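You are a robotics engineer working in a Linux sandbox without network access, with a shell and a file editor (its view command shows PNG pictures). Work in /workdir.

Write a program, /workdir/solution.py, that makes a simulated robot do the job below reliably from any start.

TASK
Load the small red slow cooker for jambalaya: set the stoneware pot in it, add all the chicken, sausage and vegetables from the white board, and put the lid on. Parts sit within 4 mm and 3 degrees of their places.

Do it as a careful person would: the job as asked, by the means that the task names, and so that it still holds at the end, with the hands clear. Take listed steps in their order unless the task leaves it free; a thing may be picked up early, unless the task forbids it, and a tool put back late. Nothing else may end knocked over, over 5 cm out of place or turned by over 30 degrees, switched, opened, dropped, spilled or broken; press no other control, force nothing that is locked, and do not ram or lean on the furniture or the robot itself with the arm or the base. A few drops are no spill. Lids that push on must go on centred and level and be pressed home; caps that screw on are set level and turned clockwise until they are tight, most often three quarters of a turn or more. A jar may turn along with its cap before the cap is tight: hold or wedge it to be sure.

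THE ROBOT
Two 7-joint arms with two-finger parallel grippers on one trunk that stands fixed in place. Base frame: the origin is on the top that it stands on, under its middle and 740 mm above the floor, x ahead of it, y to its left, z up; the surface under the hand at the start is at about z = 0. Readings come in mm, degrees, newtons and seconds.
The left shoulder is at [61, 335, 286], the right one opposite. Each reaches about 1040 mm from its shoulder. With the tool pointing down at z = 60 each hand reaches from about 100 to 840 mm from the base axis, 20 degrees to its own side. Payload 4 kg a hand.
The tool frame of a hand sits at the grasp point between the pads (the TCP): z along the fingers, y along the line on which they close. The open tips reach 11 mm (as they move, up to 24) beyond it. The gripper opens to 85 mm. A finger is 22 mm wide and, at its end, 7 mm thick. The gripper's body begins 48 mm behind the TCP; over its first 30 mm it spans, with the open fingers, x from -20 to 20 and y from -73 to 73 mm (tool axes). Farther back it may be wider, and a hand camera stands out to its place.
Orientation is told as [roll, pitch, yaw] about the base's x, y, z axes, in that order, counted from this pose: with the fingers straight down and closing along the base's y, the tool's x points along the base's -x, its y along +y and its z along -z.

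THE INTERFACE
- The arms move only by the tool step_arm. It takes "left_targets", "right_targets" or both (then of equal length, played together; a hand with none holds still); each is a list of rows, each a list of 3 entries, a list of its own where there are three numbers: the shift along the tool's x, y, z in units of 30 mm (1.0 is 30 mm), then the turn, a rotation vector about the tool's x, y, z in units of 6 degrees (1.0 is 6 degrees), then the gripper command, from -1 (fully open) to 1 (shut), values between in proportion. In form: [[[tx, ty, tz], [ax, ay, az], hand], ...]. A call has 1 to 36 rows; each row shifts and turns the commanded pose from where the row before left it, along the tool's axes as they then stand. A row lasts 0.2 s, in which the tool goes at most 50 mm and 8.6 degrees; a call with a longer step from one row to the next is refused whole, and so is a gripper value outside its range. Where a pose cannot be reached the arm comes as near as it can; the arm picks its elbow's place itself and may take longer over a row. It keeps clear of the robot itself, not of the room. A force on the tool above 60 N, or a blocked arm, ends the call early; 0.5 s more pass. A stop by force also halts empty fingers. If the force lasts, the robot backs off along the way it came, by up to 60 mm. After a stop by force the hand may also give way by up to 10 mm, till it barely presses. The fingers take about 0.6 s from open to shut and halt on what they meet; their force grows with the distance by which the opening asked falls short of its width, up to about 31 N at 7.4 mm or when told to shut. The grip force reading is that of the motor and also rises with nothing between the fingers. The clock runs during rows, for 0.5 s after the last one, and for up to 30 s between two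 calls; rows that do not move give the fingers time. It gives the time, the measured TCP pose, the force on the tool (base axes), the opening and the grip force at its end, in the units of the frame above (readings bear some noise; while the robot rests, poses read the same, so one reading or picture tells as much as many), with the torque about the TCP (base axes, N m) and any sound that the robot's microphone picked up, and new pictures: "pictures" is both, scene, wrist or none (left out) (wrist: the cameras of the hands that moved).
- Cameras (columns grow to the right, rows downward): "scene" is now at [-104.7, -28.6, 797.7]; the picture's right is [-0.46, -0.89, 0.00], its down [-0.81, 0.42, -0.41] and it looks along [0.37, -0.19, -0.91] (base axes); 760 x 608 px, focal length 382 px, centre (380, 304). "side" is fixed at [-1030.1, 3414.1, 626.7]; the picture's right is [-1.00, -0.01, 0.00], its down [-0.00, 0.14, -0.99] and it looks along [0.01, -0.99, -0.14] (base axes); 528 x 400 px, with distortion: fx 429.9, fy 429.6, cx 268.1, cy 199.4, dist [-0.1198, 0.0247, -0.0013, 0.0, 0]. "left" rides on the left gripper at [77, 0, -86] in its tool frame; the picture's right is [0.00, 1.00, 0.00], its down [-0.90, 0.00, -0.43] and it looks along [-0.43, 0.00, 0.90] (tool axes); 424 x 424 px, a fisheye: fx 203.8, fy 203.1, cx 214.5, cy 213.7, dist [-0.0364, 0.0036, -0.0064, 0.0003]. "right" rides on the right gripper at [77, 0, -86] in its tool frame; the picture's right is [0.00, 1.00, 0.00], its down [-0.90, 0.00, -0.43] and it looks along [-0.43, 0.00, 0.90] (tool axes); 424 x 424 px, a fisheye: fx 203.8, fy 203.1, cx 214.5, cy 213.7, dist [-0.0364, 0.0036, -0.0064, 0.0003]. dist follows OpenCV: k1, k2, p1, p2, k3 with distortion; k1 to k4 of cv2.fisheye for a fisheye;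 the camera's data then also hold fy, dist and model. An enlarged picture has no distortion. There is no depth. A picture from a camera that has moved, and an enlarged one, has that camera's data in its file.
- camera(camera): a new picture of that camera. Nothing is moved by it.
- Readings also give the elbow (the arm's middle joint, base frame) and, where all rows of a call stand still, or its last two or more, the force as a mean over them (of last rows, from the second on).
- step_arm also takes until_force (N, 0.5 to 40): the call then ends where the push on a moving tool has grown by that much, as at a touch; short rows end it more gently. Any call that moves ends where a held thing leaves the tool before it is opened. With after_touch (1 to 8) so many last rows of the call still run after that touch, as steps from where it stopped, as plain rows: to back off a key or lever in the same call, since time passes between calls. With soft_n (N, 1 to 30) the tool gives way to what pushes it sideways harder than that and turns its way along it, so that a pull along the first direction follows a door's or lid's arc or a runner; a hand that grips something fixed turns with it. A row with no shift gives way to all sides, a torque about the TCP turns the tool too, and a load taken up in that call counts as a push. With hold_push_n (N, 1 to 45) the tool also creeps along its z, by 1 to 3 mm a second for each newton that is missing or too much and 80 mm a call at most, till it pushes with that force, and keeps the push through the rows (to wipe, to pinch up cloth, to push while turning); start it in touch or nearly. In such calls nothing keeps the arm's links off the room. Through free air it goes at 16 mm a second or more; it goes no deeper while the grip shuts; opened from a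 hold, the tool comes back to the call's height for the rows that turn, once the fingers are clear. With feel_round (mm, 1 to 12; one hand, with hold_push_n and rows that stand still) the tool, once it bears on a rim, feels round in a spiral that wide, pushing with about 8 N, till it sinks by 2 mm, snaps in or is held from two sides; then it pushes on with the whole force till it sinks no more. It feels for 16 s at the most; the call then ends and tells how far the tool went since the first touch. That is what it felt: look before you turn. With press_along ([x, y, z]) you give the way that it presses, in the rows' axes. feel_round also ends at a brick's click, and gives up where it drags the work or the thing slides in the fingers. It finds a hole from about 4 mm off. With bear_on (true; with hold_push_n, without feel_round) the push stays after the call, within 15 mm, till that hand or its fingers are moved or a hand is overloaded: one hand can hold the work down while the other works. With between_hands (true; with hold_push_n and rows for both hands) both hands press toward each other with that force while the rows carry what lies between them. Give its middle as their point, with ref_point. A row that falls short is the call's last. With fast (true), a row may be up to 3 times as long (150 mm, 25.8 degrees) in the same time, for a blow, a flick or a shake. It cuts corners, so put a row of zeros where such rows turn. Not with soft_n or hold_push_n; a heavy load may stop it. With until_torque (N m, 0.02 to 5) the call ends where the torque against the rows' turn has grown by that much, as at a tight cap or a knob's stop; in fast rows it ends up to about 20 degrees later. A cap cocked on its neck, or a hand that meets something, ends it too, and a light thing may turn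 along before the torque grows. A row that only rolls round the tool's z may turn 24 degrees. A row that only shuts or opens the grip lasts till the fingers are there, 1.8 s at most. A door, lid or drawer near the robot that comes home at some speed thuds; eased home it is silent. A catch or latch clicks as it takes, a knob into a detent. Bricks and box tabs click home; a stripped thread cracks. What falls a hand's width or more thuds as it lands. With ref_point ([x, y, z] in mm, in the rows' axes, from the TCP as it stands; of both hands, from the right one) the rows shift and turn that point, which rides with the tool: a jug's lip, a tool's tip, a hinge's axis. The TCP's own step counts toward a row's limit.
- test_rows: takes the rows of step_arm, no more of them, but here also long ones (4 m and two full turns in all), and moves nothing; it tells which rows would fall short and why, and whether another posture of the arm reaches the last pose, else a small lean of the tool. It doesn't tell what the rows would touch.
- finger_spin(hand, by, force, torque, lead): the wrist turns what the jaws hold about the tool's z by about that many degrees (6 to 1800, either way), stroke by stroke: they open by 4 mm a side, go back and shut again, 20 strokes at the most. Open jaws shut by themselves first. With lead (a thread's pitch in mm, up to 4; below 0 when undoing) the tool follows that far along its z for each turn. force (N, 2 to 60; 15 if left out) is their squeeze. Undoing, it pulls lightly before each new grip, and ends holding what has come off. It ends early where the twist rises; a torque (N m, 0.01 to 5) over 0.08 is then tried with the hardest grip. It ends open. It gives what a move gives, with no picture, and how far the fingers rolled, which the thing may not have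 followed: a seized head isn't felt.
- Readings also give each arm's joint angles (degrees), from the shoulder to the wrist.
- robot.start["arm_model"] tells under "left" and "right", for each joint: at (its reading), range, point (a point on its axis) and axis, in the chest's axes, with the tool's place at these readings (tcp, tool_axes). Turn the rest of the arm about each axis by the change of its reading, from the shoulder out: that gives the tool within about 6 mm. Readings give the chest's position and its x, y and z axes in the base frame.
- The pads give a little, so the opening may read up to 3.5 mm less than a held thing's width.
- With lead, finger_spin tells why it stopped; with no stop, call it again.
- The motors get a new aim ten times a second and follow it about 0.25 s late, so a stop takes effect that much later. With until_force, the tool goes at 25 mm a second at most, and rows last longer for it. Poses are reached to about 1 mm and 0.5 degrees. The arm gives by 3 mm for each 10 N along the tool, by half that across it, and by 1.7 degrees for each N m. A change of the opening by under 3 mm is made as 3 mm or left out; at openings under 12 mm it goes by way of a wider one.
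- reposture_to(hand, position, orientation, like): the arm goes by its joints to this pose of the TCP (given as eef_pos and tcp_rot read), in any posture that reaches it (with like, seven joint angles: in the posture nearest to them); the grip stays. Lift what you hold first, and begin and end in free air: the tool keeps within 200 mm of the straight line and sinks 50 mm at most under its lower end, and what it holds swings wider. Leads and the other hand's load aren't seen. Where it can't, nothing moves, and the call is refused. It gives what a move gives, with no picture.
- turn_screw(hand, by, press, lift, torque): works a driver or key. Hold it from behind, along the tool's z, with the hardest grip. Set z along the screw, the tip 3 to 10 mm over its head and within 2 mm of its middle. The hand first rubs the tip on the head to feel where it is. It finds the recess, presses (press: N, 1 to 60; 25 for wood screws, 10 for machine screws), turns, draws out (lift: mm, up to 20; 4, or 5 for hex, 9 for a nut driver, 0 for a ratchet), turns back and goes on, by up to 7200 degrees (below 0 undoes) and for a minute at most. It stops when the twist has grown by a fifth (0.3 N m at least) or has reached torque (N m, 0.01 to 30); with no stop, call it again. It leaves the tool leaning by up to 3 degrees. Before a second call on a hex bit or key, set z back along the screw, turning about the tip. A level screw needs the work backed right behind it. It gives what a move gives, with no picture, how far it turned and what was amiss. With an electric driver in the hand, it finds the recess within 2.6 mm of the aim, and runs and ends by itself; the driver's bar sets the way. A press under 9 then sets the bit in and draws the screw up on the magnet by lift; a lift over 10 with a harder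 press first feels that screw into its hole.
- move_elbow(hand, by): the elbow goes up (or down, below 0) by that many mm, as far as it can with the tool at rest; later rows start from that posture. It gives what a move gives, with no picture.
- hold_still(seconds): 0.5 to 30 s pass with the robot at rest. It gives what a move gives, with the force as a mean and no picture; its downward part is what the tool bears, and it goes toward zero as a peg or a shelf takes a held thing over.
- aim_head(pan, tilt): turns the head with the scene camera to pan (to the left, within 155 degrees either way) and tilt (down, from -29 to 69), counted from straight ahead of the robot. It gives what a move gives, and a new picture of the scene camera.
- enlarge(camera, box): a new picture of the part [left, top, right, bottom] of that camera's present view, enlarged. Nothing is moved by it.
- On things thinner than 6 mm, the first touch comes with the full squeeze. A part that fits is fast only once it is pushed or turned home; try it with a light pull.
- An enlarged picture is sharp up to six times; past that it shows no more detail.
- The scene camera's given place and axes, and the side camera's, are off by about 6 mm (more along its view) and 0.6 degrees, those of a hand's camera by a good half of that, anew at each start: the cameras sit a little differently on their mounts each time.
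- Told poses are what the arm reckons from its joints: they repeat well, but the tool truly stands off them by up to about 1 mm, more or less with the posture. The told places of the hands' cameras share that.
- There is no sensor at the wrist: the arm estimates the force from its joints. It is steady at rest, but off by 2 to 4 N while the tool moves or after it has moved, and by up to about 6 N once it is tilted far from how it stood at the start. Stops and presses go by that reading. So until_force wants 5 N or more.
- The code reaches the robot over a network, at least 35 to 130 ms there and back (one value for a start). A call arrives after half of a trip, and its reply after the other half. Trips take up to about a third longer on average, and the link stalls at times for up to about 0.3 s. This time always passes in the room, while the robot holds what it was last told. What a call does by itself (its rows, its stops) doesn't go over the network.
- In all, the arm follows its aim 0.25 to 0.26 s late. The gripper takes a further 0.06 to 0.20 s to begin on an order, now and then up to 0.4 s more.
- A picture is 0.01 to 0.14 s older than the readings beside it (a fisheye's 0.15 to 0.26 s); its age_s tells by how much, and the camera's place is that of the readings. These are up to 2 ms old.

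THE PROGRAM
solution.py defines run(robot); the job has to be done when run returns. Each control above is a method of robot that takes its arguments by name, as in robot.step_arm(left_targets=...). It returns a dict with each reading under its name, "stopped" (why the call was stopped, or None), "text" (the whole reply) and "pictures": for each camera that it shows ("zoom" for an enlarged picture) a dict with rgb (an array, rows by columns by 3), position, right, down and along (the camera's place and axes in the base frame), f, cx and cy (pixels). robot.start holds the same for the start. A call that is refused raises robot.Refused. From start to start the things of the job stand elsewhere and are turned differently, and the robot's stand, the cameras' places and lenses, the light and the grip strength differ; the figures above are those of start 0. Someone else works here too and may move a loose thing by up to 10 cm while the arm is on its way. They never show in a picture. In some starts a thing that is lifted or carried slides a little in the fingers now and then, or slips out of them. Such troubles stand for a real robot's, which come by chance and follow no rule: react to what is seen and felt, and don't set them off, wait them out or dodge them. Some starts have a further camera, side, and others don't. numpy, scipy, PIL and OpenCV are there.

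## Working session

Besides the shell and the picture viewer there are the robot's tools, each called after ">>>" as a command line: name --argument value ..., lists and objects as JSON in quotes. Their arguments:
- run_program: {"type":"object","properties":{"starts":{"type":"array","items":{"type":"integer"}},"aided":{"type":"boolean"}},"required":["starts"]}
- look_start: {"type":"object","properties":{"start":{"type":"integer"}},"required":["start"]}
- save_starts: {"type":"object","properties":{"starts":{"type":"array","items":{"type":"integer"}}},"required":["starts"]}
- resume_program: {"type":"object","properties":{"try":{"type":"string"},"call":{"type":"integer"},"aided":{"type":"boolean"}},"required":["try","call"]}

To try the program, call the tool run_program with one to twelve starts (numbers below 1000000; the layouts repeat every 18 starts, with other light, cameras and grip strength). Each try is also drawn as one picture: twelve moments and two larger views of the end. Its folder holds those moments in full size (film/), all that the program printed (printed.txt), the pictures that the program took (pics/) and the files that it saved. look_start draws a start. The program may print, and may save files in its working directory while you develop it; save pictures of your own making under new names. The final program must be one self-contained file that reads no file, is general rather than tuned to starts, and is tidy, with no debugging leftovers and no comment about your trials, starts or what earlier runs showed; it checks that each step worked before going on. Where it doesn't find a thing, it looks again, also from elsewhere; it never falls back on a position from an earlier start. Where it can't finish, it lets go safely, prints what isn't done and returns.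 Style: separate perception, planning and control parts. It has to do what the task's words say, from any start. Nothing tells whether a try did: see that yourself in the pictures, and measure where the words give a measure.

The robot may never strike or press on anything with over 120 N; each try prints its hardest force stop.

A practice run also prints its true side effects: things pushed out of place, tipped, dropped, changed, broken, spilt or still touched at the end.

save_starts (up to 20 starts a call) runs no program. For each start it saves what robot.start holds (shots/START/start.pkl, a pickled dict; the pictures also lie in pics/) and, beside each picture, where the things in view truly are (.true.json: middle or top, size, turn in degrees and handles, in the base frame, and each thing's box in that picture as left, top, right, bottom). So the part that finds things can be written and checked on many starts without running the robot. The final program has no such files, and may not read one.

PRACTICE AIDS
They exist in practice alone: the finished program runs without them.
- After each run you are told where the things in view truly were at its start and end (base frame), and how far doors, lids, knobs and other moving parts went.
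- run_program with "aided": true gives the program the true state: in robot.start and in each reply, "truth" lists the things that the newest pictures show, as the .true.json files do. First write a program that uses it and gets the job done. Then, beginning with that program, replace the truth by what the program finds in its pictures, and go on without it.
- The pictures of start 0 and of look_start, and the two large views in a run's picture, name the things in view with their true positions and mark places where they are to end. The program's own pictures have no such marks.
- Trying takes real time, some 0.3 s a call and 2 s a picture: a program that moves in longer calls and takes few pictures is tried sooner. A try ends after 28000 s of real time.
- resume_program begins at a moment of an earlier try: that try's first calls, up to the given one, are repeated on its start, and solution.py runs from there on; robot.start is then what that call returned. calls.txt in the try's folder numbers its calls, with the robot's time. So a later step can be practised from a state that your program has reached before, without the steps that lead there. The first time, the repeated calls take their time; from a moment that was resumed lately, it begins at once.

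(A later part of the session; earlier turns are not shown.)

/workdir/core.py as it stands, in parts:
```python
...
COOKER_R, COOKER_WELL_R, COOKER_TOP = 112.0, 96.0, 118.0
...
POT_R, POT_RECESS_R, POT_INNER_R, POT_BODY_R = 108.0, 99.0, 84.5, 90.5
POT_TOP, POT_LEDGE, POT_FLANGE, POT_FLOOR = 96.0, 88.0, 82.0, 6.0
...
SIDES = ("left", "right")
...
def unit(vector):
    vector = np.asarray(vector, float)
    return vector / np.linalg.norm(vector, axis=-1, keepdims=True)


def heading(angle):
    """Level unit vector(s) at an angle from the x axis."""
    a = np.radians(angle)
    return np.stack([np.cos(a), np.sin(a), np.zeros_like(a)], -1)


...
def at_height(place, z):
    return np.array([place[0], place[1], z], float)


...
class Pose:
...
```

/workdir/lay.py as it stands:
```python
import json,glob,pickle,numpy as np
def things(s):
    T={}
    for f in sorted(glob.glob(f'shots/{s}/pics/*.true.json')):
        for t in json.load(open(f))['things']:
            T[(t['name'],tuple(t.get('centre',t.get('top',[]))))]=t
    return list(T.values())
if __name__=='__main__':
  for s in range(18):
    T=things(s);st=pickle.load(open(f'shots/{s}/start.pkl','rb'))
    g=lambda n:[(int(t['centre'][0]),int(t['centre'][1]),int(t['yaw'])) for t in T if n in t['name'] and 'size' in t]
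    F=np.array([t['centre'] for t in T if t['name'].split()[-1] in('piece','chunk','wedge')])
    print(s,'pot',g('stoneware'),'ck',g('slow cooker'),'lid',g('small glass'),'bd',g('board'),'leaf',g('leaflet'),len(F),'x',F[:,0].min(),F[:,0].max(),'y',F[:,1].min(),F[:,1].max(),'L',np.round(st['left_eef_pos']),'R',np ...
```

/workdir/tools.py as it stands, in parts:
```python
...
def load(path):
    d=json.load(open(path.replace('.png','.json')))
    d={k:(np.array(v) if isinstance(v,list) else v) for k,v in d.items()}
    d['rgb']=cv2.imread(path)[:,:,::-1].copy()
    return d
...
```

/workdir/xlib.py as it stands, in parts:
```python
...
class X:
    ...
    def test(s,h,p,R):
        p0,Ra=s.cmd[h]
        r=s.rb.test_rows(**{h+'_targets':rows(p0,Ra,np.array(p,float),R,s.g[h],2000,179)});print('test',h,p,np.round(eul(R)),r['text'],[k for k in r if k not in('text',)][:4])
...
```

View /workdir/v/a.png

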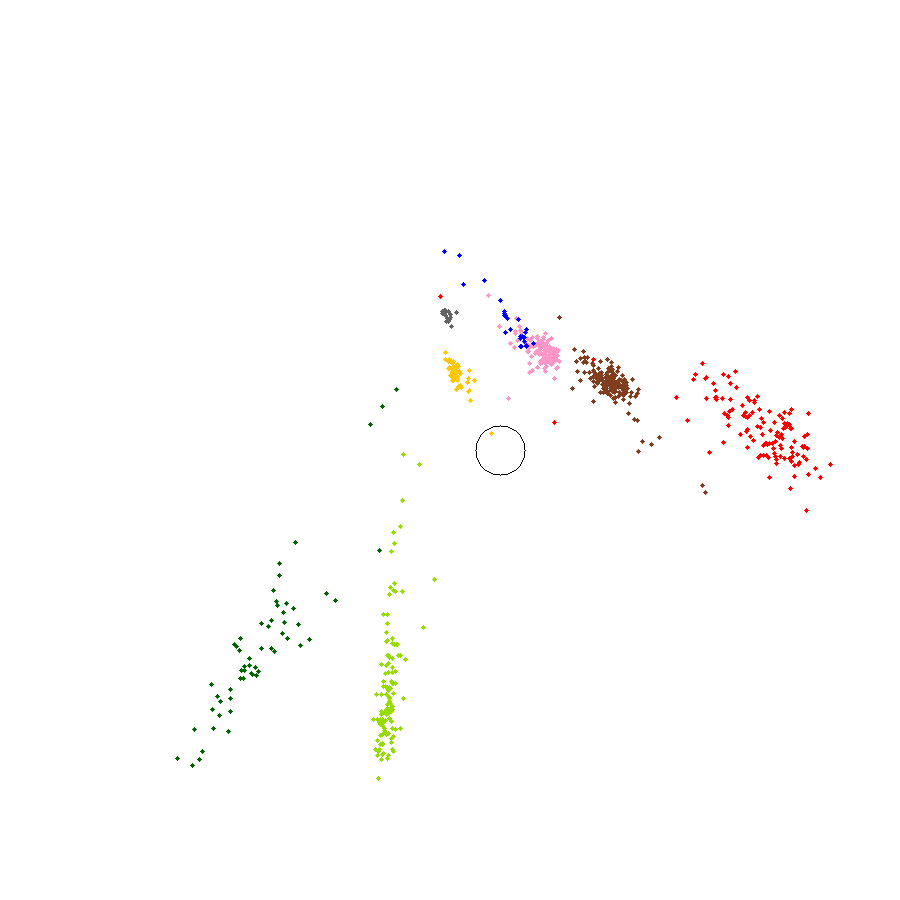

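```bash
cd /workdir && cat > src/1_perception.py <<'E'


# ---------------------------------------------------------------------------
# Perception
# ---------------------------------------------------------------------------

# Colours are told as (light, pink, cool): log ratios, counted from the table's wood.
COLOUR_AXES = np.array([[1 / 3, 1 / 3, 1 / 3], [0.86, -1.37, 0.51], [-0.51, -0.35, 0.86]], np.float32)
WOOD_TINT = np.array([0.0, -0.36])
LIGHT, PINK, COOL = range(3)


class Camera:
    """What is learnt about a hand camera: how it sits on its mount, and its colour cast."""

    def __init__(self):
        self.mount, self.wood = np.zeros(6), None

    def balance(self, colours):
        """The colour of the wood among these pixels."""
        colours = colours[colours[:, LIGHT] > 3]
        first = self.wood is None
        wood = np.r_[4.2, WOOD_TINT] if first else self.wood
        for reach in (0.2, 0.15, 0.1, 0.1) if first else (0.1, 0.08):
            near = np.linalg.norm(colours[:, 1:] - wood[1:], axis=1) < reach
            if near.mean() > 0.05:
                wood = np.median(colours[near], 0)
        if first:
            self.wood = wood
        return wood


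class View:
    """A picture of a hand camera, and where it was taken from."""

    # Beyond this angle the lens shows nothing; from this slope on, the gripper may be in the way.
    FIELD, GRIPPER_SLOPE = 1.03, 0.12

    def __init__(self, picture, camera):
        self.camera = camera
        self.told = Pose(np.array(picture["position"], float), Rotation.from_matrix(
            np.stack([picture["right"], picture["down"], picture["along"]], 1)).as_matrix())
        self.focal = np.array([picture["f"], picture["fy"]])
        self.middle, self.dist = np.array([picture["cx"], picture["cy"]]), np.array(picture["dist"])
        rgb = cv2.GaussianBlur(np.asarray(picture["rgb"], np.float32), (0, 0), 0.7)
        colours = np.log(rgb + 3) @ COLOUR_AXES.T
        self.colours = (colours - camera.balance(colours[::3, ::3].reshape(-1, 3))).astype(np.float32)

    def pose(self, mount=None):
        mount = self.camera.mount if mount is None else mount
        twist = Rotation.from_rotvec(mount[3:], degrees=True).as_matrix()
        return Pose(self.told.p + self.told.R @ mount[:3], self.told.R @ twist)

    @property
    def eye(self):
        return self.pose().p

    def sights(self, points):
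        """Directions to the points, in the camera's axes."""
        pose = self.pose()
        return unit((points - pose.p) @ pose.R)

    def sample(self, points, whole=False):
        """Colours seen toward an array (rows, columns, 3) of points; NaN where there is no clear view."""
        sight = self.sights(points)
        angle = np.arccos(np.clip(sight[..., 2:], -1, 1))
        bent = angle * (1 + sum(k * angle ** (2 * i + 2) for i, k in enumerate(self.dist)))
        pixels = (self.middle + self.focal * bent * sight[..., :2] / np.maximum(np.sin(angle), 1e-9)).astype(np.float32)
        colours = cv2.remap(self.colours, pixels[..., 0], pixels[..., 1], cv2.INTER_LINEAR)
        colours[(angle[..., 0] > self.FIELD) | (not whole) & (sight[..., 1] > self.GRIPPER_SLOPE)] = np.nan
        return colours

    def on_level(self, sights, z, mount=None):
        """Where the sights meet a level plane."""
        pose = self.pose(mount)
        rays = sights @ pose.R.T
        return pose.p + rays * ((z - pose.p[2]) / rays[..., 2:])


class Grid:
    """Square cells on a level plane; rows run along x and columns along y."""

    def __init__(self, low, high, step):
        self.step = step
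        self.xs, self.ys = (np.arange(a, b + step / 2, step) for a, b in zip(low, high))
        self.shape = len(self.xs), len(self.ys)

    @classmethod
    def around(cls, centre, reach, step):
        return cls(np.array(centre[:2]) - reach, np.array(centre[:2]) + reach, step)

    def points(self, z):
        return np.stack([*np.meshgrid(self.xs, self.ys, indexing="ij"), np.full(self.shape, float(z))], -1)

    def place(self, row, column, z):
        return np.array([self.xs[0] + row * self.step, self.ys[0] + column * self.step, z])

    def ring(self, inner, outer):
        """Kernel of the cells between two radii."""
        n = int(outer / self.step)
        r = np.hypot(*np.mgrid[-n:n + 1, -n:n + 1]) * self.step
        return ((r >= inner) & (r <= outer)).astype(np.float32)


TABLE = Grid((-100, -1250), (950, 900), 5.0)


def is_wood(colours):
    return (np.abs(colours[..., PINK]) < 0.1) & (np.abs(colours[..., COOL]) < 0.14) & (colours[..., LIGHT] > -0.9)


def is_white(colours):
    return (np.abs(colours[..., PINK]) < 0.12) & (np.abs(colours[..., COOL] - 0.33) < 0.16) & (colours[..., LIGHT] > -0.6)


def is_black(colours):
    return colours[..., LIGHT] < -0.85


def mean_over(values, seen, kernel):
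    """Mean of the values over the seen cells under a kernel, and the share of it that is seen."""
    def total(a):
        return cv2.filter2D(a.astype(np.float32), -1, kernel / kernel.sum(), borderType=cv2.BORDER_CONSTANT)
    share = total(seen)
    return total(np.where(seen, values, 0)) / np.maximum(share, 1e-3), share


def find_disc(views, radius, z, test):
    """Rough middle of the level disc that passes a colour test best, or None."""
    best, place = 0.5, None
    for view in views:
        colours = view.sample(TABLE.points(z))
        seen, passes = np.isfinite(colours[..., 0]), test(colours)
        inside, share = mean_over(passes, seen, TABLE.ring(0.6 * radius, radius - 2))
        outside, _ = mean_over(passes, seen, TABLE.ring(radius + 4, radius + 24))
        score = (inside - outside) * np.clip(share / 0.7, 0, 1)
        if score.max() > best:
            best, place = score.max(), TABLE.place(*np.unravel_index(score.argmax(), score.shape), z)
    return place


def find_walls(views):
    """How far the table is seen to reach, ahead and to the right."""
    wood = np.any([ndimage.binary_opening(is_wood(v.sample(TABLE.points(0), whole=True)), iterations=2)
                   for v in views], 0)
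    labels, count = ndimage.label(wood)
    wood &= (np.bincount(labels.ravel()) > 250)[labels]
    wood[TABLE.xs < 60] = False
    return TABLE.xs[wood.sum(1) >= 8].max(), TABLE.ys[wood.sum(0) >= 8].min()
E
cat > off.py <<'E'
import numpy as np,cv2,os,pickle,json,glob,time
exec(''.join(open(f'/workdir/src/{n}.py').read() for n in('0_head','1_perception','2_plan','3_control')))
from lay import things
np.set_printoptions(precision=1,suppress=True,linewidth=200)
STARTS=sorted(int(s) for s in os.listdir('/workdir/shots'))
def start(s): return pickle.load(open(f'/workdir/shots/{s}/start.pkl','rb'))
def alltrue(s):
    T={}
    for k in STARTS:
        if k%18==s%18:
            for t in things(k):
                if 'size' in t and not any(n==t['name'] and np.linalg.norm(np.array(c)-t['centre'])<6 for n,c in T): T[(t['name'],tuple(t['centre']))]=t
    return list(T.values())
def tr(T,n): return [t for t in T if n in t['name']]
def paint(c):
    l=np.nan_to_num(c,nan=-5)+[4.5,0,-.33]
    return np.clip(np.exp(l@np.linalg.inv(COLOUR_AXES).T),0,255).astype(np.uint8)[::-1,::-1,::-1].copy()
E
cat > t1.py <<'E'
from off import *
for s in sorted(STARTS,key=lambda s:(s%18,s)):
    st=start(s);T=alltrue(s);t=time.time()
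    V=[View(st['pictures'][h],Camera()) for h in SIDES]
    k=find_disc(V,COOKER_R,COOKER_TOP,is_white);p=find_disc(V,POT_R,POT_TOP,is_black)
    kt=tr(T,'slow cooker')[0];pt=tr(T,'stoneware')[0]
    print(s%18,s,'ck',None if k is None else (k-kt['centre'])[:2],'pot',None if p is None else (p-pt['centre'])[:2],find_walls(V),pt['centre'],round(time.time()-t,2))
E
python t1.py
```

```text
0 0 ck [-11.   0.] pot None (np.float64(695.0), np.float64(-655.0)) [286.0, -476.0, 48.0] 0.18
0 18 ck [-11.  -5.] pot [-6. -9.] (np.float64(690.0), np.float64(-650.0)) [286.0, -476.0, 48.0] 0.14
0 36 ck [-11.   0.] pot [-1.  6.] (np.float64(690.0), np.float64(-645.0)) [286.0, -476.0, 48.0] 0.15
1 1 ck [-11.   0.] pot [-10. -24.] (np.float64(740.0), np.float64(-605.0)) [320.0, -481.0, 48.0] 0.15
1 19 ck [-6.  0.] pot [0. 1.] (np.float64(750.0), np.float64(-595.0)) [320.0, -481.0, 48.0] 0.16
1 37 ck [-11.   0.] pot [ 5. -4.] (np.float64(765.0), np.float64(-595.0)) [320.0, -481.0, 48.0] 0.15
2 2 ck [-4. -4.] pot [-2. 10.] (np.float64(745.0), np.float64(-845.0)) [242.0, -705.0, 48.0] 0.14
2 20 ck [-9. -9.] pot None (np.float64(750.0), np.float64(-845.0)) [242.0, -705.0, 48.0] 0.14
2 38 ck [-9.  6.] pot [ 3. 15.] (np.float64(745.0), np.float64(-845.0)) [242.0, -705.0, 48.0] 0.14
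3 3 ck [-9. -5.] pot None (np.float64(690.0), np.float64(-685.0)) [265.0, -552.0, 48.0] 0.15
3 21 ck [-9.  0.] pot None (np.float64(695.0), np.float64(-685.0)) [265.0, -552.0, 48.0] 0.15
3 39 ck [-14.  -5.] pot [0. 2.] (np.float64(695.0), np.float64(-700.0)) [265.0, -552.0, 48.0] 0.14
4 4 ck [-11.   0.] pot None (np.float64(745.0), np.float64(-745.0)) [368.0, -611.0, 48.0] 0.14
4 22 ck [-1.  0.] pot None (np.float64(745.0), np.float64(-745.0)) [368.0, -611.0, 48.0] 0.14
4 40 ck [-26. 305.] pot [-3. -9.] (np.float64(740.0), np.float64(-740.0)) [368.0, -611.0, 48.0] 0.15
5 5 ck [-9.  5.] pot [-5. 14.] (np.float64(745.0), np.float64(-745.0)) [315.0, -614.0, 48.0] 0.16
5 23 ck [-9.  0.] pot [-5.  4.] (np.float64(755.0), np.float64(-750.0)) [315.0, -614.0, 48.0] 0.16
5 41 ck [ -4. -10.] pot [0. 4.] (np.float64(755.0), np.float64(-760.0)) [315.0, -614.0, 48.0] 0.14
6 6 ck [-11.  -5.] pot [-3. -5.] (np.float64(690.0), np.float64(-705.0)) [263.0, -520.0, 48.0] 0.13
6 24 ck [-6. -5.] pot None (np.float64(695.0), np.float64(-700.0)) [263.0, -520.0, 48.0] 0.13
6 42 ck [-16.   0.] pot [-8. 10.] (np.float64(695.0), np.float64(-695.0)) [263.0, -520.0, 48.0] 0.14
7 7 ck [-11.   0.] pot [ 81. 379.] (np.float64(750.0), np.float64(-635.0)) [264.0, -494.0, 48.0] 0.14
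7 25 ck [-6.  0.] pot [-9. -1.] (np.float64(745.0), np.float64(-650.0)) [264.0, -494.0, 48.0] 0.15
7 43 ck [-11.  -5.] pot [16. 19.] (np.float64(745.0), np.float64(-655.0)) [264.0, -494.0, 48.0] 0.14
8 8 ck [-11.  -5.] pot [3. 3.] (np.float64(745.0), np.float64(-750.0)) [217.0, -573.0, 48.0] 0.14
8 26 ck [-11.   0.] pot [-7.  3.] (np.float64(950.0), np.float64(-1250.0)) [217.0, -573.0, 48.0] 0.14
8 44 ck [-11.   5.] pot [-2.  3.] (np.float64(745.0), np.float64(-750.0)) [217.0, -573.0, 48.0] 0.15
9 9 ck [-11.   0.] pot None (np.float64(740.0), np.float64(-645.0)) [271.0, -484.0, 48.0] 0.15
9 27 ck [-6.  0.] pot [4. 9.] (np.float64(750.0), np.float64(-645.0)) [271.0, -484.0, 48.0] 0.16
9 45 ck [-6. -5.] pot None (np.float64(750.0), np.float64(-650.0)) [271.0, -484.0, 48.0] 0.14
10 10 ck [-16.  -5.] pot None (np.float64(740.0), np.float64(-745.0)) [186.0, -590.0, 48.0] 0.14
10 28 ck [-6. -5.] pot None (np.float64(750.0), np.float64(-765.0)) [186.0, -590.0, 48.0] 0.15
10 46 ck [-11.  -5.] pot [169. 385.] (np.float64(745.0), np.float64(-755.0)) [186.0, -590.0, 48.0] 0.16
11 11 ck [-1.  4.] pot None (np.float64(700.0), np.float64(-750.0)) [320.0, -592.0, 48.0] 0.15
11 29 ck [-6.  4.] pot [0. 7.] (np.float64(700.0), np.float64(-740.0)) [320.0, -592.0, 48.0] 0.15
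11 47 ck [-6.  4.] pot [10.  7.] (np.float64(695.0), np.float64(-740.0)) [320.0, -592.0, 48.0] 0.15
12 12 ck [-5.  6.] pot [ -8. -15.] (np.float64(745.0), np.float64(-595.0)) [293.0, -460.0, 48.0] 0.14
12 30 ck [-5.  6.] pot [-8. -5.] (np.float64(745.0), np.float64(-595.0)) [293.0, -460.0, 48.0] 0.15
12 48 ck [-20.   1.] pot [-18. -25.] (np.float64(740.0), np.float64(-600.0)) [293.0, -460.0, 48.0] 0.17
13 13 ck [-10.   1.] pot [-7. 10.] (np.float64(750.0), np.float64(-740.0)) [387.0, -570.0, 48.0] 0.16
13 31 ck [-5. -4.] pot [-2. 10.] (np.float64(755.0), np.float64(-745.0)) [387.0, -570.0, 48.0] 0.15
13 49 ck [-5.  6.] pot [-7.  5.] (np.float64(745.0), np.float64(-745.0)) [387.0, -570.0, 48.0] 0.14
14 14 ck [-1.  2.] pot [-2.  5.] (np.float64(745.0), np.float64(-700.0)) [372.0, -535.0, 48.0] 0.14
14 32 ck [-11.   2.] pot [ 3. 15.] (np.float64(745.0), np.float64(-600.0)) [372.0, -535.0, 48.0] 0.14
14 50 ck [-11.   2.] pot [-2. 15.] (np.float64(740.0), np.float64(-685.0)) [372.0, -535.0, 48.0] 0.14
15 15 ck [-6.  0.] pot [ -3. -10.] (np.float64(735.0), np.float64(-640.0)) [343.0, -520.0, 48.0] 0.14
15 33 ck [-11.   0.] pot [ -3. -15.] (np.float64(745.0), np.float64(-650.0)) [343.0, -520.0, 48.0] 0.14
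15 51 ck [-11.   0.] pot [ 2. 15.] (np.float64(755.0), np.float64(-645.0)) [343.0, -520.0, 48.0] 0.14
16 16 ck [2. 2.] pot [ -8. -12.] (np.float64(750.0), np.float64(-540.0)) [343.0, -413.0, 48.0] 0.14
16 34 ck [-3.  2.] pot [-18.  -7.] (np.float64(750.0), np.float64(-540.0)) [343.0, -413.0, 48.0] 0.14
16 52 ck [7. 2.] pot [  2. -12.] (np.float64(750.0), np.float64(-550.0)) [343.0, -413.0, 48.0] 0.15
16 70 ck [2. 2.] pot [ -3. -17.] (np.float64(745.0), np.float64(-550.0)) [343.0, -413.0, 48.0] 0.14
16 88 ck [7. 2.] pot None (np.float64(740.0), np.float64(-540.0)) [343.0, -413.0, 48.0] 0.15
17 17 ck [1. 7.] pot [ -4. -19.] (np.float64(740.0), np.float64(-1040.0)) [304.0, -911.0, 48.0] 0.15
17 35 ck [-4.  7.] pot [ -9. -14.] (np.float64(745.0), np.float64(-1050.0)) [304.0, -911.0, 48.0] 0.15
17 53 ck [ 1. 12.] pot None (np.float64(740.0), np.float64(-1040.0)) [304.0, -911.0, 48.0] 0.15
17 71 ck [-4.  7.] pot [ -9. -14.] (np.float64(740.0), np.float64(-1045.0)) [304.0, -911.0, 48.0] 0.14
17 89 ck [-4.  2.] pot [16. 31.] (np.float64(740.0), np.float64(-1055.0)) [304.0, -911.0, 48.0] 0.14
```

```bash
cd /workdir && cat > t1.py <<'E'
from off import *
G=Grid((-50,-1000),(800,200),3.)
R=[]
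for s in (26,40,32,24,20):
    st=start(s);v=View(st['pictures']['right'],Camera())
    c=v.sample(G.points(0),whole=True)
    g=lambda a:cv2.applyColorMap(np.clip(np.nan_to_num(a)*255,0,255).astype(np.uint8)[::-1,::-1].copy(),cv2.COLORMAP_TURBO)
    R.append(np.hstack([paint(c),g(c[...,COOL]/.7+.3),g(c[...,PINK]/.7+.5),g(c[...,LIGHT]/3+.66)]))
cv2.imwrite('v/a.png',np.vstack(R))
E
python t1.py
```

```text
(no output)
```

View /workdir/v/a.png

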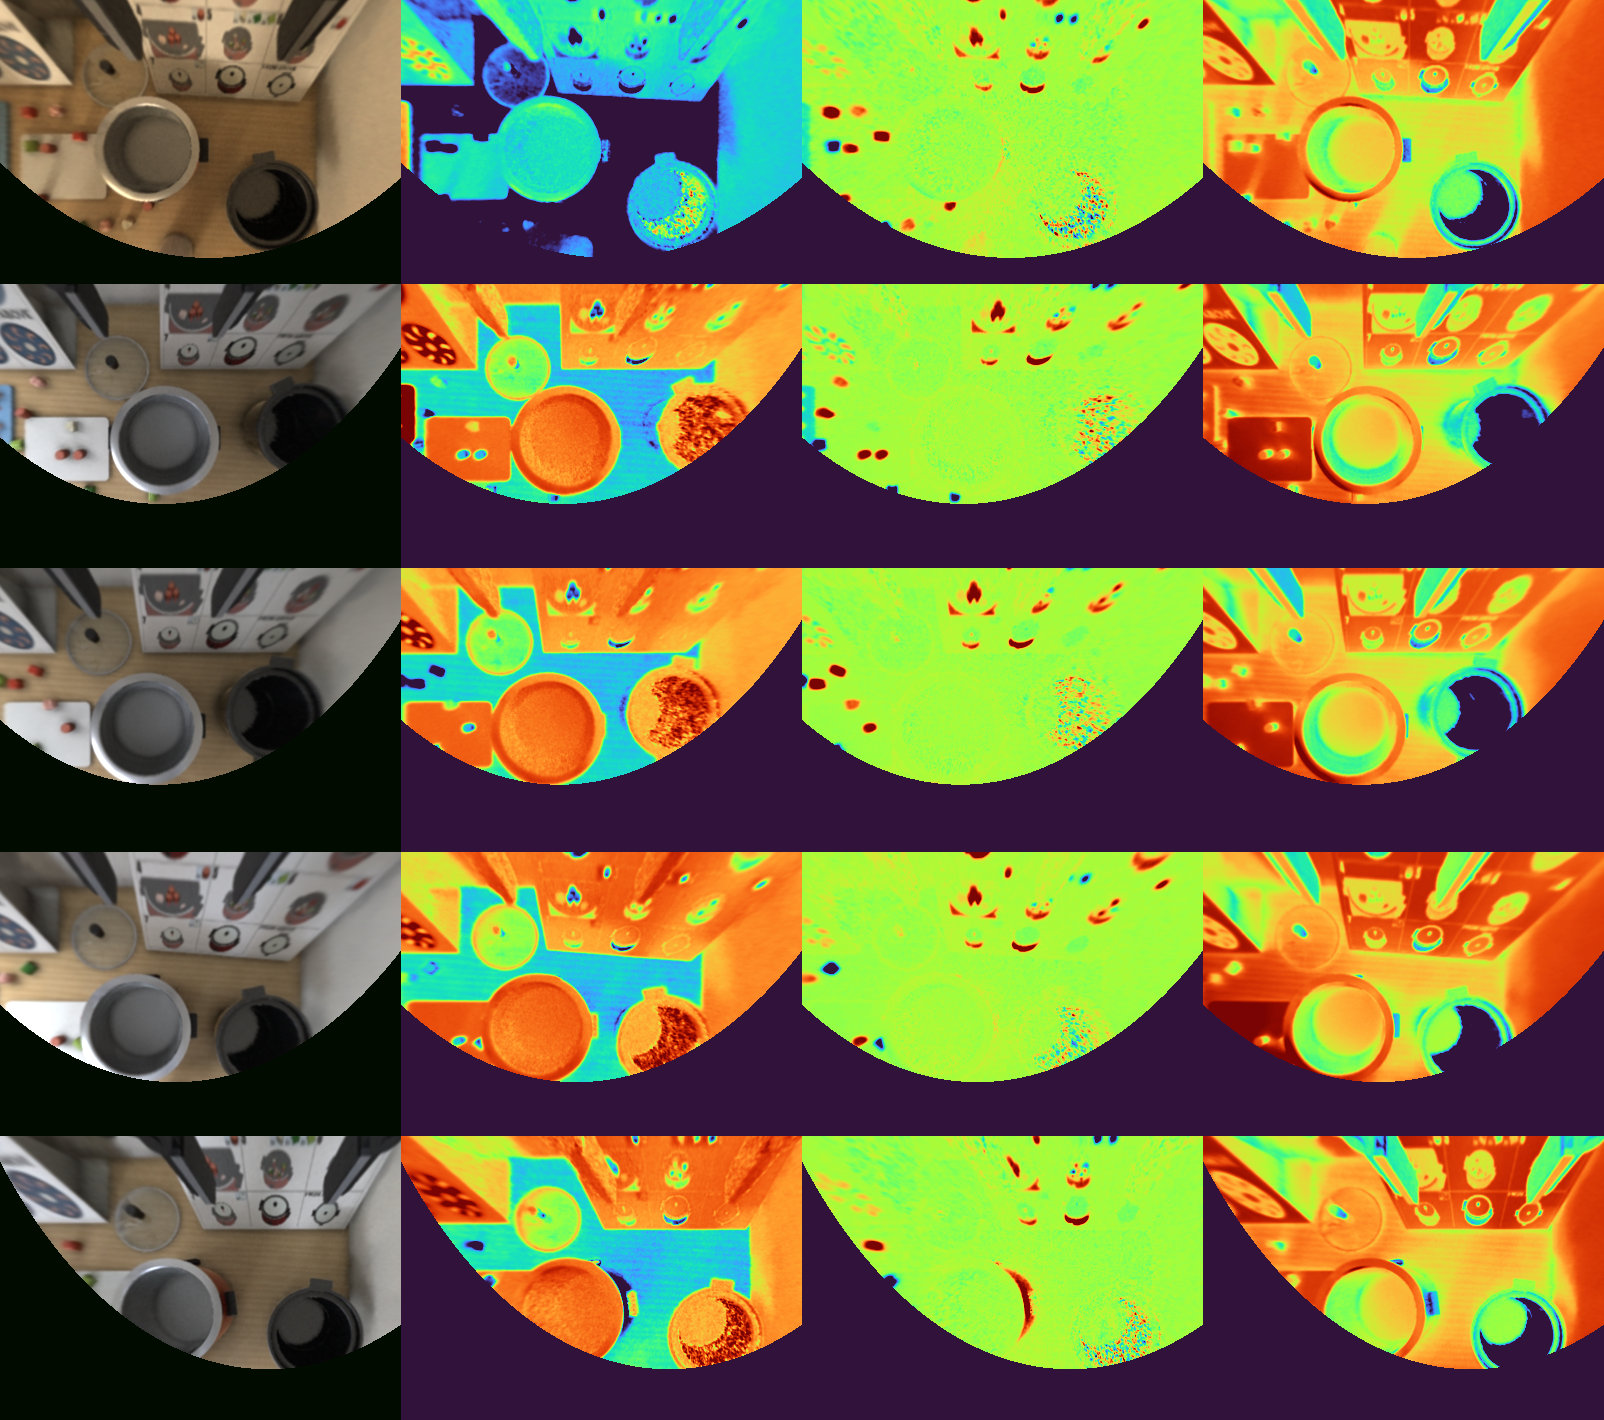

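```bash
cd /workdir && python - <<'E'
s=open('src/1_perception.py').read()
a=s.index('    def balance');b=s.index('class View')
s=s[:a]+'''    def balance(self, colours):
        """The colour of the wood among these pixels: the peak that has a neutral peak beside it."""
        colours = colours[colours[:, LIGHT] > 3]
        if self.wood is None:
            edges = np.arange(-1, 1, 0.01)
            counts = ndimage.gaussian_filter(np.histogram2d(*colours[:, 1:].T, bins=(edges, edges))[0], (2, 4))
            paired = counts * np.roll(counts, -round(NEUTRAL / 0.01), 1)
            self.wood = np.r_[4.2, edges[list(np.unravel_index(paired.argmax(), paired.shape))]]
        wood = self.wood
        for _ in range(3):
            near = np.linalg.norm(colours[:, 1:] - wood[1:], axis=1) < 0.1
            if near.mean() > 0.05:
                wood = np.median(colours[near], 0)
        return wood


'''+s[b:]
s=s.replace("WOOD_TINT = np.array([0.0, -0.36])\n","").replace("LIGHT, PINK, COOL = range(3)\n","LIGHT, PINK, COOL = range(3)\nNEUTRAL = 0.33  # how cool grey, white and black things are\n")
a=s.index('def is_white');b=s.index('def mean_over')
s=s[:a]+'''def is_white(colours):
    return (np.abs(colours[..., PINK]) < 0.12) & (np.abs(colours[..., COOL] - NEUTRAL) < 0.17) & (colours[..., LIGHT] > -0.8)


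def is_black(colours):
    return (colours[..., LIGHT] < -1.3) | (colours[..., LIGHT] < -0.45) & (np.abs(colours[..., COOL] - NEUTRAL) < 0.2)


def warmth(colours):
    """Zero on all neutral things, light or dark, so that blurred edges of wood keep their place."""
    return np.exp(colours[..., LIGHT]) * (NEUTRAL - colours[..., COOL])


'''+s[b:]
a=s.index('def find_disc');b=s.index('def find_walls')
s=s[:a]+'''def peaks(score, least, apart):
    """Rows and columns of the local maxima, best first."""
    rows, columns = np.nonzero((score > least) & (score == ndimage.maximum_filter(score, apart)))
    order = np.argsort(-score[rows, columns])
    return list(zip(rows[order], columns[order]))


@dataclass
class Circle:
    """A level circle as traced in one view."""
    view: View
    centre: np.ndarray
    radius: float
    sights: np.ndarray
    share: float


def fit_circle(points, centre, radius, stiffness):
    """Robust circle through level points; its radius is drawn toward the given one."""
    guess = np.r_[centre[:2], radius]
    for scale in (6, 4, 3, 2, 1.5, 1.5, 1.5):
        offsets = points[:, :2] - guess[:2]
        misfit = np.linalg.norm(offsets, axis=1) - guess[2]
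        weights = 1 / (1 + (misfit / scale) ** 2) ** 2
        J = np.c_[unit(offsets), np.ones(len(points))]
        guess = guess + np.linalg.solve(J.T @ (J * weights[:, None]) + np.diag([0.01, 0.01, stiffness]),
                                        J.T @ (weights * misfit) + [0, 0, stiffness * (radius - guess[2])])
    return at_height(guess, centre[2]), guess[2], np.abs(misfit)


def trace_circle(view, centre, radius, signal=warmth, reach=16.0):
    """Follows the edge of a round thing, outside which the signal is higher."""
    spokes, size = heading(np.arange(0, 360, 2.0)), radius
    pixel = np.linalg.norm(centre - view.eye) / view.focal[0]
    for span in (reach, max(5.0, 3 * pixel), max(4.0, 2.5 * pixel)):
        radii = size + np.arange(-span - 6, span + 6.1, 0.25)
        profiles = signal(view.sample(centre + spokes[:, None] * radii[:, None]))
        rises = ndimage.gaussian_filter(profiles, (0.5, 2.5 * pixel), order=(0, 1), mode=("wrap", "nearest"))[:, 24:-24]
        seen = np.isfinite(rises).all(1)
        if seen.sum() < 30:
            return None
        rises = rises[seen]
        strong = rises.max(1) > 0.35 * np.percentile(rises.max(1), 70)
        points = (centre + spokes[seen] * radii[24:-24][rises.argmax(1), None])[strong]
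        if len(points) < 20:
            return None
        centre, size, misfit = fit_circle(points, centre, radius, stiffness=3.0)
    good = misfit < max(1.0, 0.7 * pixel)
    return Circle(view, centre, size, view.sights(points[good]), good.mean() * len(points) / len(spokes))


def find_circle(view, radius, z, test, near=None, within=np.inf):
    """The best level circle of a size whose inside passes a colour test, or None."""
    grid = TABLE if near is None else Grid.around(near, within + radius + 30, 4.0)
    colours = view.sample(grid.points(z))
    seen, passes = np.isfinite(colours[..., 0]), test(colours)
    inside, share = mean_over(passes, seen, grid.ring(0.6 * radius, radius - 2))
    outside, _ = mean_over(is_wood(colours), seen, grid.ring(radius + 3, radius + 16))
    score = inside * (inside + outside) * np.clip(share / 0.6, 0, 1)
    circles = [trace_circle(view, grid.place(*peak, z), radius) for peak in peaks(score, 0.6, 15)[:4]]
    circles = [c for c in circles if c and c.share > 0.25 and abs(c.radius - radius) < 0.045 * radius]
    return max(circles, key=lambda c: c.share, default=None)


'''+s[b:]
open('src/1_perception.py','w').write(s)
E
cat > t1.py <<'E'
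from off import *
for s in sorted(STARTS,key=lambda s:(s%18,s)):
    st=start(s);T=alltrue(s);t=time.time()
    V=[View(st['pictures'][h],Camera()) for h in SIDES]
    kt=tr(T,'slow cooker')[0];pt=tr(T,'stoneware')[0]
    f=lambda c,t:'None' if c is None else f"{(c.centre-t['centre'])[:2]} {c.radius:.1f} {c.share:.2f}"
    print(s%18,s,'ck',*[f(find_circle(v,COOKER_R,COOKER_TOP,is_white),kt).ljust(26) for v in V],'pot',*[f(find_circle(v,POT_R,POT_TOP,is_black),pt).ljust(26) for v in V],np.array(find_walls(V)),round(time.time()-t,2))
E
python t1.py
```

```text
0 0 ck [-3.7  7.6] 111.2 0.59     [-15.4   1.1] 116.0 0.34   pot None                       [-3.4 -4.4] 109.1 0.35     [ 695. -655.] 0.29
0 18 ck None                       [-7.6 -2.1] 112.9 0.79     pot None                       [1.4 1.3] 107.2 0.37       [ 690. -650.] 0.23
0 36 ck [-10.7   2.4] 113.2 0.36   [-8.  -1.9] 112.9 0.86     pot None                       [-0.2  2.2] 106.6 0.49     [ 690. -645.] 0.22
1 1 ck [-8.3  0.4] 114.4 0.42     [-9.3 -2.1] 113.1 0.78     pot None                       [-3.   3.2] 106.5 0.38     [ 740. -605.] 0.24
1 19 ck None                       [-6.   1.3] 113.5 0.80     pot None                       [3.2 5.9] 106.7 0.41       [ 750. -595.] 0.26
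1 37 ck [-8.7  3.7] 111.9 0.57     [-6.3  0.1] 111.9 0.78     pot None                       [4.5 7.1] 106.4 0.56       [ 765. -595.] 0.24
2 2 ck [-2.5 -2. ] 113.9 0.54     [-13.2  -2.5] 111.8 0.73   pot None                       [-1.2  5.1] 105.3 0.59     [ 745. -845.] 0.25
2 20 ck [-13.1  -8.2] 114.6 0.41   [-10.9  -4.7] 112.8 0.46   pot None                       [-2.8 -1.8] 107.6 0.39     [ 750. -845.] 0.24
2 38 ck [-9.1  5.6] 112.8 0.47     [-1.2  0.2] 112.2 0.84     pot None                       [5.5 8.8] 105.7 0.45       [ 745. -845.] 0.25
3 3 ck [-12.1  -5. ] 113.7 0.37   None                       pot None                       None                       [ 690. -685.] 0.24
3 21 ck [-8.7  2.2] 112.8 0.41     None                       pot None                       [-1.7  6. ] 107.6 0.28     [ 695. -685.] 0.24
3 39 ck [-2.4  3.2] 112.1 0.46     [-9.4 -4.7] 112.2 0.85     pot None                       [-1.2 -0.5] 106.7 0.48     [ 695. -700.] 0.25
4 4 ck [-7.3  2.4] 113.8 0.46     [-8.3 -3.8] 112.7 0.44     pot None                       [-2.6  0.5] 106.3 0.49     [ 745. -745.] 0.23
4 22 ck [-5.4  4.4] 112.9 0.37     [-5.1 -1.7] 112.1 0.38     pot None                       [2.7 3.7] 106.2 0.37       [ 745. -745.] 0.24
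4 40 ck None                       [-6.9  0.3] 111.6 0.82     pot None                       [0.1 9.7] 105.7 0.33       [ 740. -740.] 0.23
5 5 ck [-6.2  6.8] 111.9 0.83     [-11.8  -0.7] 112.8 0.81   pot None                       [-3.1  6.1] 106.0 0.57     [ 745. -745.] 0.26
5 23 ck [-5.5  0.8] 112.7 0.41     [-9.5 -0.2] 115.0 0.81     pot None                       [-2.6 -1.9] 108.1 0.57     [ 755. -750.] 0.24
5 41 ck [-2.5 -7.2] 115.2 0.59     [-7.9 -1.2] 114.4 0.79     pot None                       [-1.5 -0.1] 107.7 0.55     [ 755. -760.] 0.25
6 6 ck [-9.7  2.9] 112.9 0.38     [-10.6  -6.6] 114.0 0.84   pot None                       [-2.  -6.6] 108.1 0.54     [ 690. -705.] 0.25
6 24 ck [-9.8  2.2] 113.3 0.37     [-8.1 -1.2] 114.8 0.50     pot None                       [-1.2 -2.7] 108.4 0.41     [ 695. -700.] 0.23
6 42 ck [-7.6  7.1] 113.0 0.33     [-14.1   0.2] 114.0 0.86   pot None                       [-7.8  2. ] 107.3 0.58     [ 695. -695.] 0.24
7 7 ck None                       [-9.5 -2.8] 110.5 0.40     pot None                       None                       [ 750. -635.] 0.23
7 25 ck [-8.1 -8.2] 114.0 0.38     [-8.4 -2.8] 112.4 0.84     pot None                       [-3.5  2.2] 108.0 0.32     [ 745. -650.] 0.25
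7 43 ck [-9.5 -4.8] 114.1 0.46     [-9.3 -6.4] 113.5 0.83     pot [ 98.1 267.1] 107.9 0.28   [-0.9 -4. ] 108.0 0.36     [ 745. -655.] 0.25
8 8 ck [-7.8  9.1] 112.6 0.41     [-10.2  -4.3] 112.4 0.67   pot None                       [-1.6 -1.1] 107.1 0.86     [ 745. -750.] 0.25
8 26 ck [-10.4  -0.8] 115.1 0.77   [-12.1   0.8] 115.2 0.75   pot None                       [-5.  -0.5] 108.4 0.48     [ 750. -760.] 0.25
8 44 ck [-12.9   1. ] 113.9 0.58   [-11.3   7.9] 116.2 0.69   pot None                       [-4.5  3.8] 108.8 0.64     [ 745. -750.] 0.23
9 9 ck [-8.4 -1.7] 113.8 0.43     [-11.1   0.3] 112.1 0.74   pot None                       [-0.9  4.6] 106.3 0.39     [ 740. -645.] 0.23
9 27 ck [-0.5  5.7] 111.6 0.43     [-8.6 -1.9] 112.8 0.57     pot None                       [1.9 1.2] 105.9 0.74       [ 750. -645.] 0.24
9 45 ck [-4.4 -3.2] 113.1 0.69     [-9.8  4.3] 115.1 0.49     pot None                       [-2.8  1. ] 108.7 0.40     [ 750. -650.] 0.24
10 10 ck [-10.6   3.5] 113.3 0.55   [-11.7  -1.3] 112.5 0.86   pot None                       None                       [ 740. -745.] 0.22
10 28 ck [-6.6  8.2] 112.7 0.26     [-6.2 -6.6] 115.8 0.76     pot None                       [-2.7 -5.9] 109.2 0.42     [ 750. -765.] 0.23
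10 46 ck None                       [-12.3  -2.5] 116.4 0.76   pot None                       None                       [ 745. -755.] 0.22
11 11 ck [-3.9  5.2] 111.9 0.42     [-9.6 -1.8] 113.7 0.42     pot None                       [-1.4 -1.8] 107.7 0.49     [ 700. -750.] 0.24
11 29 ck [-6.5  4.6] 112.6 0.49     [-11.3  -0.6] 113.5 0.84   pot None                       [-2.   2.9] 106.9 0.56     [ 700. -740.] 0.24
11 47 ck None                       [-5.9 -0.8] 111.4 0.77     pot None                       [2.9 5.2] 106.2 0.54       [ 695. -740.] 0.22
12 12 ck [-1.8  9.1] 111.1 0.55     [-9.2  4.6] 113.9 0.79     pot None                       [-3.6  8.1] 107.3 0.41     [ 745. -595.] 0.25
12 30 ck [-9.9  2.4] 113.6 0.38     [-5.2  1.1] 112.6 0.75     pot None                       [0.8 6.2] 107.5 0.42       [ 745. -595.] 0.26
12 48 ck [-6.3  6. ] 112.9 0.31     [-17.9  -0.4] 114.0 0.86   pot None                       [-8.4  0.9] 108.0 0.37     [ 740. -600.] 0.27
13 13 ck [-10.5   0.3] 112.5 0.42   [-8.  -6.5] 110.1 0.47     pot [-7.6 11.8] 107.8 0.27     [-3.   3.6] 104.5 0.69     [ 750. -740.] 0.28
13 31 ck [-5.2 -2.7] 114.1 0.54     [ -1.8 -12.3] 108.5 0.65   pot [-0.   5.8] 107.7 0.28     [2.  1.1] 103.5 0.76       [ 755. -745.] 0.28
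13 49 ck [-0.2  9. ] 110.0 0.61     [-9.7 -5.8] 112.8 0.54     pot [ 3.5 25. ] 106.0 0.28     [-1.1 -0.1] 105.9 0.72     [ 745. -745.] 0.25
14 14 ck [-3.5  1.1] 114.1 0.46     [-8.7  3.5] 114.8 0.76     pot None                       [-0.6  2.3] 109.2 0.48     [ 745. -700.] 0.25
14 32 ck [-5.2  2.1] 113.2 0.28     [-9.6  1.9] 114.4 0.66     pot None                       [0.4 4.9] 106.9 0.43       [ 745. -600.] 0.26
14 50 ck [-13.   -4.5] 114.6 0.40   [-9.   3.6] 113.6 0.88     pot None                       [-1.9  7. ] 106.5 0.56     [ 740. -685.] 0.27
15 15 ck None                       [-7.8  1.1] 112.0 0.84     pot None                       [0.8 6.6] 107.3 0.39       [ 735. -640.] 0.26
15 33 ck [-5.8  2. ] 113.2 0.40     [-10.   -0.2] 115.0 0.96   pot [ 25.1 298.2] 107.3 0.29   [-1.4  0. ] 107.8 0.36     [ 745. -650.] 0.28
15 51 ck [-5.5  7.5] 112.2 0.44     [-7.9  0. ] 113.3 0.82     pot None                       [0.7 4.6] 107.4 0.42       [ 755. -645.] 0.26
16 16 ck [117.3 368.1] 109.9 0.28   [4.6 3.3] 112.9 0.60       pot [-94.1 414.6] 108.1 0.30   [-5.8 11.5] 106.9 0.31     [ 745. -540.] 0.2
16 34 ck None                       [1.9 3.4] 111.0 0.69       pot None                       [-10.4  15.9] 105.3 0.36   [ 750. -540.] 0.25
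16 52 ck None                       [8.2 3.3] 114.5 0.57       pot None                       None                       [ 750. -550.] 0.21
16 70 ck None                       [3.  0.3] 115.1 0.62       pot None                       None                       [ 745. -550.] 0.2
16 88 ck None                       [10.7  3.2] 110.6 0.51     pot None                       None                       [ 740. -540.] 0.23
17 17 ck None                       [3.3 9.5] 111.9 0.91       pot None                       [-0.8  9.6] 106.6 0.39     [  740. -1040.] 0.24
17 35 ck None                       [-1.6  5.2] 113.2 0.86     pot None                       [-4.2  3.7] 107.4 0.35     [  745. -1050.] 0.23
17 53 ck None                       [-2.2 12.2] 113.2 0.41     pot None                       None                       [  740. -1040.] 0.25
17 71 ck None                       [-1.9  8. ] 112.2 0.73     pot None                       [-1.4  4.7] 106.9 0.39     [  740. -1045.] 0.25
17 89 ck None                       [-3.9  3.3] 113.4 0.54     pot None                       [-4.1  0.1] 107.2 0.32     [  740. -1055.] 0.25
```

```bash
cd /workdir && ls runs runs/008_start5 runs/008_start5/pics | head -60; cat runs/008_start5/printed.txt | cut -c1-250 | tail -42; head -5 runs/008_start5/calls.txt | cut -c1-200
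```

```text
runs:
002_start0
003_start0
004_start5
005_start5
006_start5
007_start5
008_start5

runs/008_start5:
calls.txt
film
film.png
pics
printed.txt
solution.py

runs/008_start5/pics:
040_right.json
040_right.png
043_right.json
043_right.png
046_right.json
046_right.png
049_right.json
049_right.png
051_right.json
051_right.png
053_right.json
053_right.png
056_right.json
056_right.png
058_right.json
058_right.png
060_right.json
060_right.png
062_right.json
062_right.png
065_right.json
065_right.png
067_right.json
067_right.png
074_right.json
074_right.png
076_right.json
076_right.png
078_right.json
078_right.png
081_right.json
081_right.png
083_right.json
083_right.png
085_right.json
085_right.png
089_right.json
089_right.png
091_zoom.json
091_zoom.png
094_zoom.json
094_zoom.png
tilt r 63.4 [294.0, -368.4, 149.1] [-37.7, -0.1, 148.1] aimerr [1.3 0.3] F [-1.2, -0.7, -11.5] M [-0.55, -0.1, 0.08] w 19.5 33.5 q [-99.1, 29.2, -56.5, 139.9, -23.0, 34.1, 32.7] 
       black stoneware pot [346.0, -289.0, 111.0] 89.0 1 [[344.0, -407.0, 154.0], [349.0, -171.0, 152.0]]
tilt r 65.4 [294.6, -368.0, 150.4] [-35.2, 0.1, 148.0] aimerr [1.4 0.2] F [-0.7, -0.7, -11.4] M [-0.56, 0.01, 0.03] w 19.5 33.6 q [-97.9, 26.2, -57.0, 140.2, -23.4, 34.0, 31.0] 
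       black stoneware pot [346.0, -291.0, 107.0] 88.0 3 [[344.0, -406.0, 156.0], [351.0, -171.0, 144.0]]
tilt r 67.5 [294.7, -366.8, 150.7] [-32.8, 0.0, 148.3] aimerr [1.2 0.5] F [-1.1, -0.8, -11.1] M [-0.54, 0.04, -0.03] w 19.5 33.4 q [-96.0, 23.6, -56.9, 140.0, -23.2, 34.2, 28.9] 
       black stoneware pot [344.0, -291.0, 104.0] 89.0 6 [[345.0, -405.0, 156.0], [349.0, -170.0, 136.0]]
open r 69.9 [297.4, -364.7, 153.2] [-32.7, 0.1, 148.3] aimerr [1.7 0.5] F [-3.1, -5.8, -5.7] M [-0.01, -0.31, -0.01] w 34.6 3.1 q [-95.7, 22.9, -57.4, 139.9, -23.8, 34.4, 28.5] 
       black stoneware pot [348.0, -286.0, 91.0] 89.0 5 [[348.0, -401.0, 141.0], [353.0, -165.0, 126.0]]
out r 71.4 [295.6, -366.3, 152.4] [-32.8, 0.0, 148.3] aimerr [2.5 0.5] F [-1.1, -2.8, -5.8] M [0.04, -0.22, 0.03] w 33.6 1.8 q [-96.1, 23.2, -57.1, 139.8, -23.5, 34.6, 28.9] 
       black stoneware pot [346.0, -287.0, 91.0] 89.0 5 [[346.0, -402.0, 141.0], [351.0, -167.0, 126.0]]
out r 72.9 [293.2, -370.5, 153.1] [-32.8, 0.0, 148.3] aimerr [2.5 0.5] F [-0.5, -1.9, -3.6] M [-0.08, -0.09, 0.1] w 33.6 0.9 q [-97.0, 23.1, -56.8, 139.5, -23.0, 35.4, 29.4] 
       black stoneware pot [346.0, -287.0, 88.0] 89.0 3 [[346.0, -403.0, 136.0], [350.0, -167.0, 126.0]]
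out r 74.3 [290.4, -374.5, 152.8] [-32.8, 0.0, 148.3] aimerr [2.6 0.5] F [-0.5, -0.8, -4.4] M [-0.09, -0.2, -0.04] w 33.6 0.8 q [-97.8, 23.2, -56.4, 139.3, -22.4, 36.0, 30.0] 
       black stoneware pot [346.0, -288.0, 87.0] 89.0 2 [[344.0, -405.0, 132.0], [349.0, -169.0, 126.0]]
out r 75.8 [287.6, -378.8, 153.1] [-32.9, 0.0, 148.2] aimerr [2.3 0.5] F [-0.3, -0.8, -0.1] M [0.04, -0.15, 0.01] w 33.3 0.1 q [-98.7, 23.3, -56.1, 139.1, -21.9, 36.7, 30.6] 
       black stoneware pot [344.0, -290.0, 84.0] 89.0 0 [[342.0, -408.0, 127.0], [346.0, -172.0, 127.0]]
out r 77.2 [285.2, -383.5, 153.4] [-32.8, 0.0, 148.3] aimerr [2.2 0.5] F [-0.1, -0.3, -1.2] M [0.08, -0.11, 0.04] w 33.3 0.2 q [-99.4, 23.3, -55.7, 138.6, -21.3, 37.6, 31.0] 
       black stoneware pot [344.0, -290.0, 84.0] 89.0 0 [[342.0, -408.0, 127.0], [346.0, -172.0, 127.0]]
away r 79.3 [268.1, -410.7, 204.0] [-32.7, 0.0, 148.2] aimerr [2.3 0.4] F [0.0, 0.2, -1.2] M [0.06, -0.14, 0.05] w 33.3 0.1 q [-112.1, 14.0, -58.1, 131.5, -22.3, 55.9, 36.7] 
       black stoneware pot [344.0, -290.0, 84.0] 89.0 0 [[342.0, -408.0, 127.0], [346.0, -172.0, 127.0]]
above r 82.4 [347.9, -394.7, 236.1] [-0.1, 0.1, -180.0] aimerr [2.3 0.1] F [-1.5, 1.2, 0.2] M [-0.28, -0.24, 0.02] w 65.3 0.1 q [-73.8, 11.8, -69.5, 115.9, 12.5, 60.5, -1.5] 
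lug r 86.5 [347.3, -394.8, 136.2] [-0.2, 0.1, 179.9] aimerr [1.8 0.2] F [-1.2, 0.9, 0.5] M [-0.15, -0.17, 0.23] w 43.2 33.7 q [-56.7, 23.7, -55.9, 126.9, 29.0, 43.0, -19.0] 
push r 88.5 [348.9, -390.6, 136.4] [-0.3, 0.1, -179.8] aimerr [3.3 0.4] F [-0.1, -7.8, 0.1] M [-0.03, -0.28, 0.19] w 43.2 33.6 q [-56.0, 23.8, -55.9, 126.8, 28.8, 43.0, -19.3] 
       black stoneware pot [345.0, -286.0, 84.0] 89.0 0 [[343.0, -404.0, 127.0], [346.0, -168.0, 127.0]]
       small red slow cooker [354.0, -290.0, 59.0] -91.0 0 None
push r 91.1 [348.4, -399.1, 136.4] [-0.7, 0.0, -179.7] aimerr [4.6 0.8] F [-1.4, 5.0, 4.2] M [0.17, -0.23, 0.07] w 43.2 33.0 q [-57.9, 24.2, -56.0, 126.4, 28.6, 43.3, -17.1] 
       black stoneware pot [344.0, -294.0, 84.0] 89.0 0 [[342.0, -412.0, 127.0], [346.0, -176.0, 127.0]]
       small red slow cooker [354.0, -290.0, 59.0] -91.0 0 None
push r 93.2 [348.4, -395.7, 136.5] [-0.6, 0.0, -179.8] aimerr [2.5 0.6] F [-0.6, -3.9, 3.7] M [0.26, -0.27, 0.18] w 43.2 33.9 q [-57.1, 24.0, -55.9, 126.5, 28.5, 43.2, -17.8] 
       black stoneware pot [344.0, -291.0, 84.0] 89.0 0 [[343.0, -409.0, 127.0], [346.0, -173.0, 127.0]]
       small red slow cooker [354.0, -290.0, 59.0] -91.0 0 None
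turn r 95.2 [354.8, -393.7, 136.6] [-0.7, 0.2, -176.4] aimerr [2.5 0.8] F [-1.4, -0.8, 4.1] M [0.33, -0.31, -0.15] w 43.2 33.1 q [-56.6, 24.9, -56.3, 125.7, 29.4, 43.7, -15.7] 
       black stoneware pot [345.0, -289.0, 84.0] 92.0 0 [[350.0, -407.0, 127.0], [341.0, -171.0, 127.0]]
       small red slow cooker [354.0, -290.0, 59.0] -91.0 0 None
turn r 98.1 [341.4, -393.6, 136.7] [-0.7, 0.0, 176.6] aimerr [3.6 0.9] F [-0.4, 0.1, 3.6] M [0.47, -0.32, 0.25] w 43.2 33.2 q [-57.0, 22.5, -55.0, 127.7, 26.8, 42.2, -19.8] 
       black stoneware pot [344.0, -288.0, 84.0] 86.0 0 [[335.0, -406.0, 127.0], [353.0, -171.0, 127.0]]
       small red slow cooker [354.0, -290.0, 59.0] -91.0 0 None
turn r 100.2 [347.6, -394.1, 136.7] [-0.8, 0.1, 179.5] aimerr [2.6 0.9] F [-1.3, 0.0, 4.6] M [0.33, -0.18, -0.05] w 43.2 33.0 q [-56.9, 23.5, -55.4, 126.8, 27.7, 42.7, -17.7] 
       black stoneware pot [345.0, -289.0, 84.0] 88.0 0 [[342.0, -407.0, 127.0], [348.0, -171.0, 127.0]]
       small red slow cooker [354.0, -290.0, 59.0] -91.0 0 None
       black stoneware pot [345.0, -289.0, 84.0] 88.0 0 [[342.0, -407.0, 127.0], [348.0, -171.0, 127.0]]
       small red slow cooker [354.0, -290.0, 59.0] -91.0 0 None
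1 2.7 s reposture_to
2 5.5 s reposture_to
3 8.2 s reposture_to
4 10.9 s reposture_to
5 12.3 s step_arm
```

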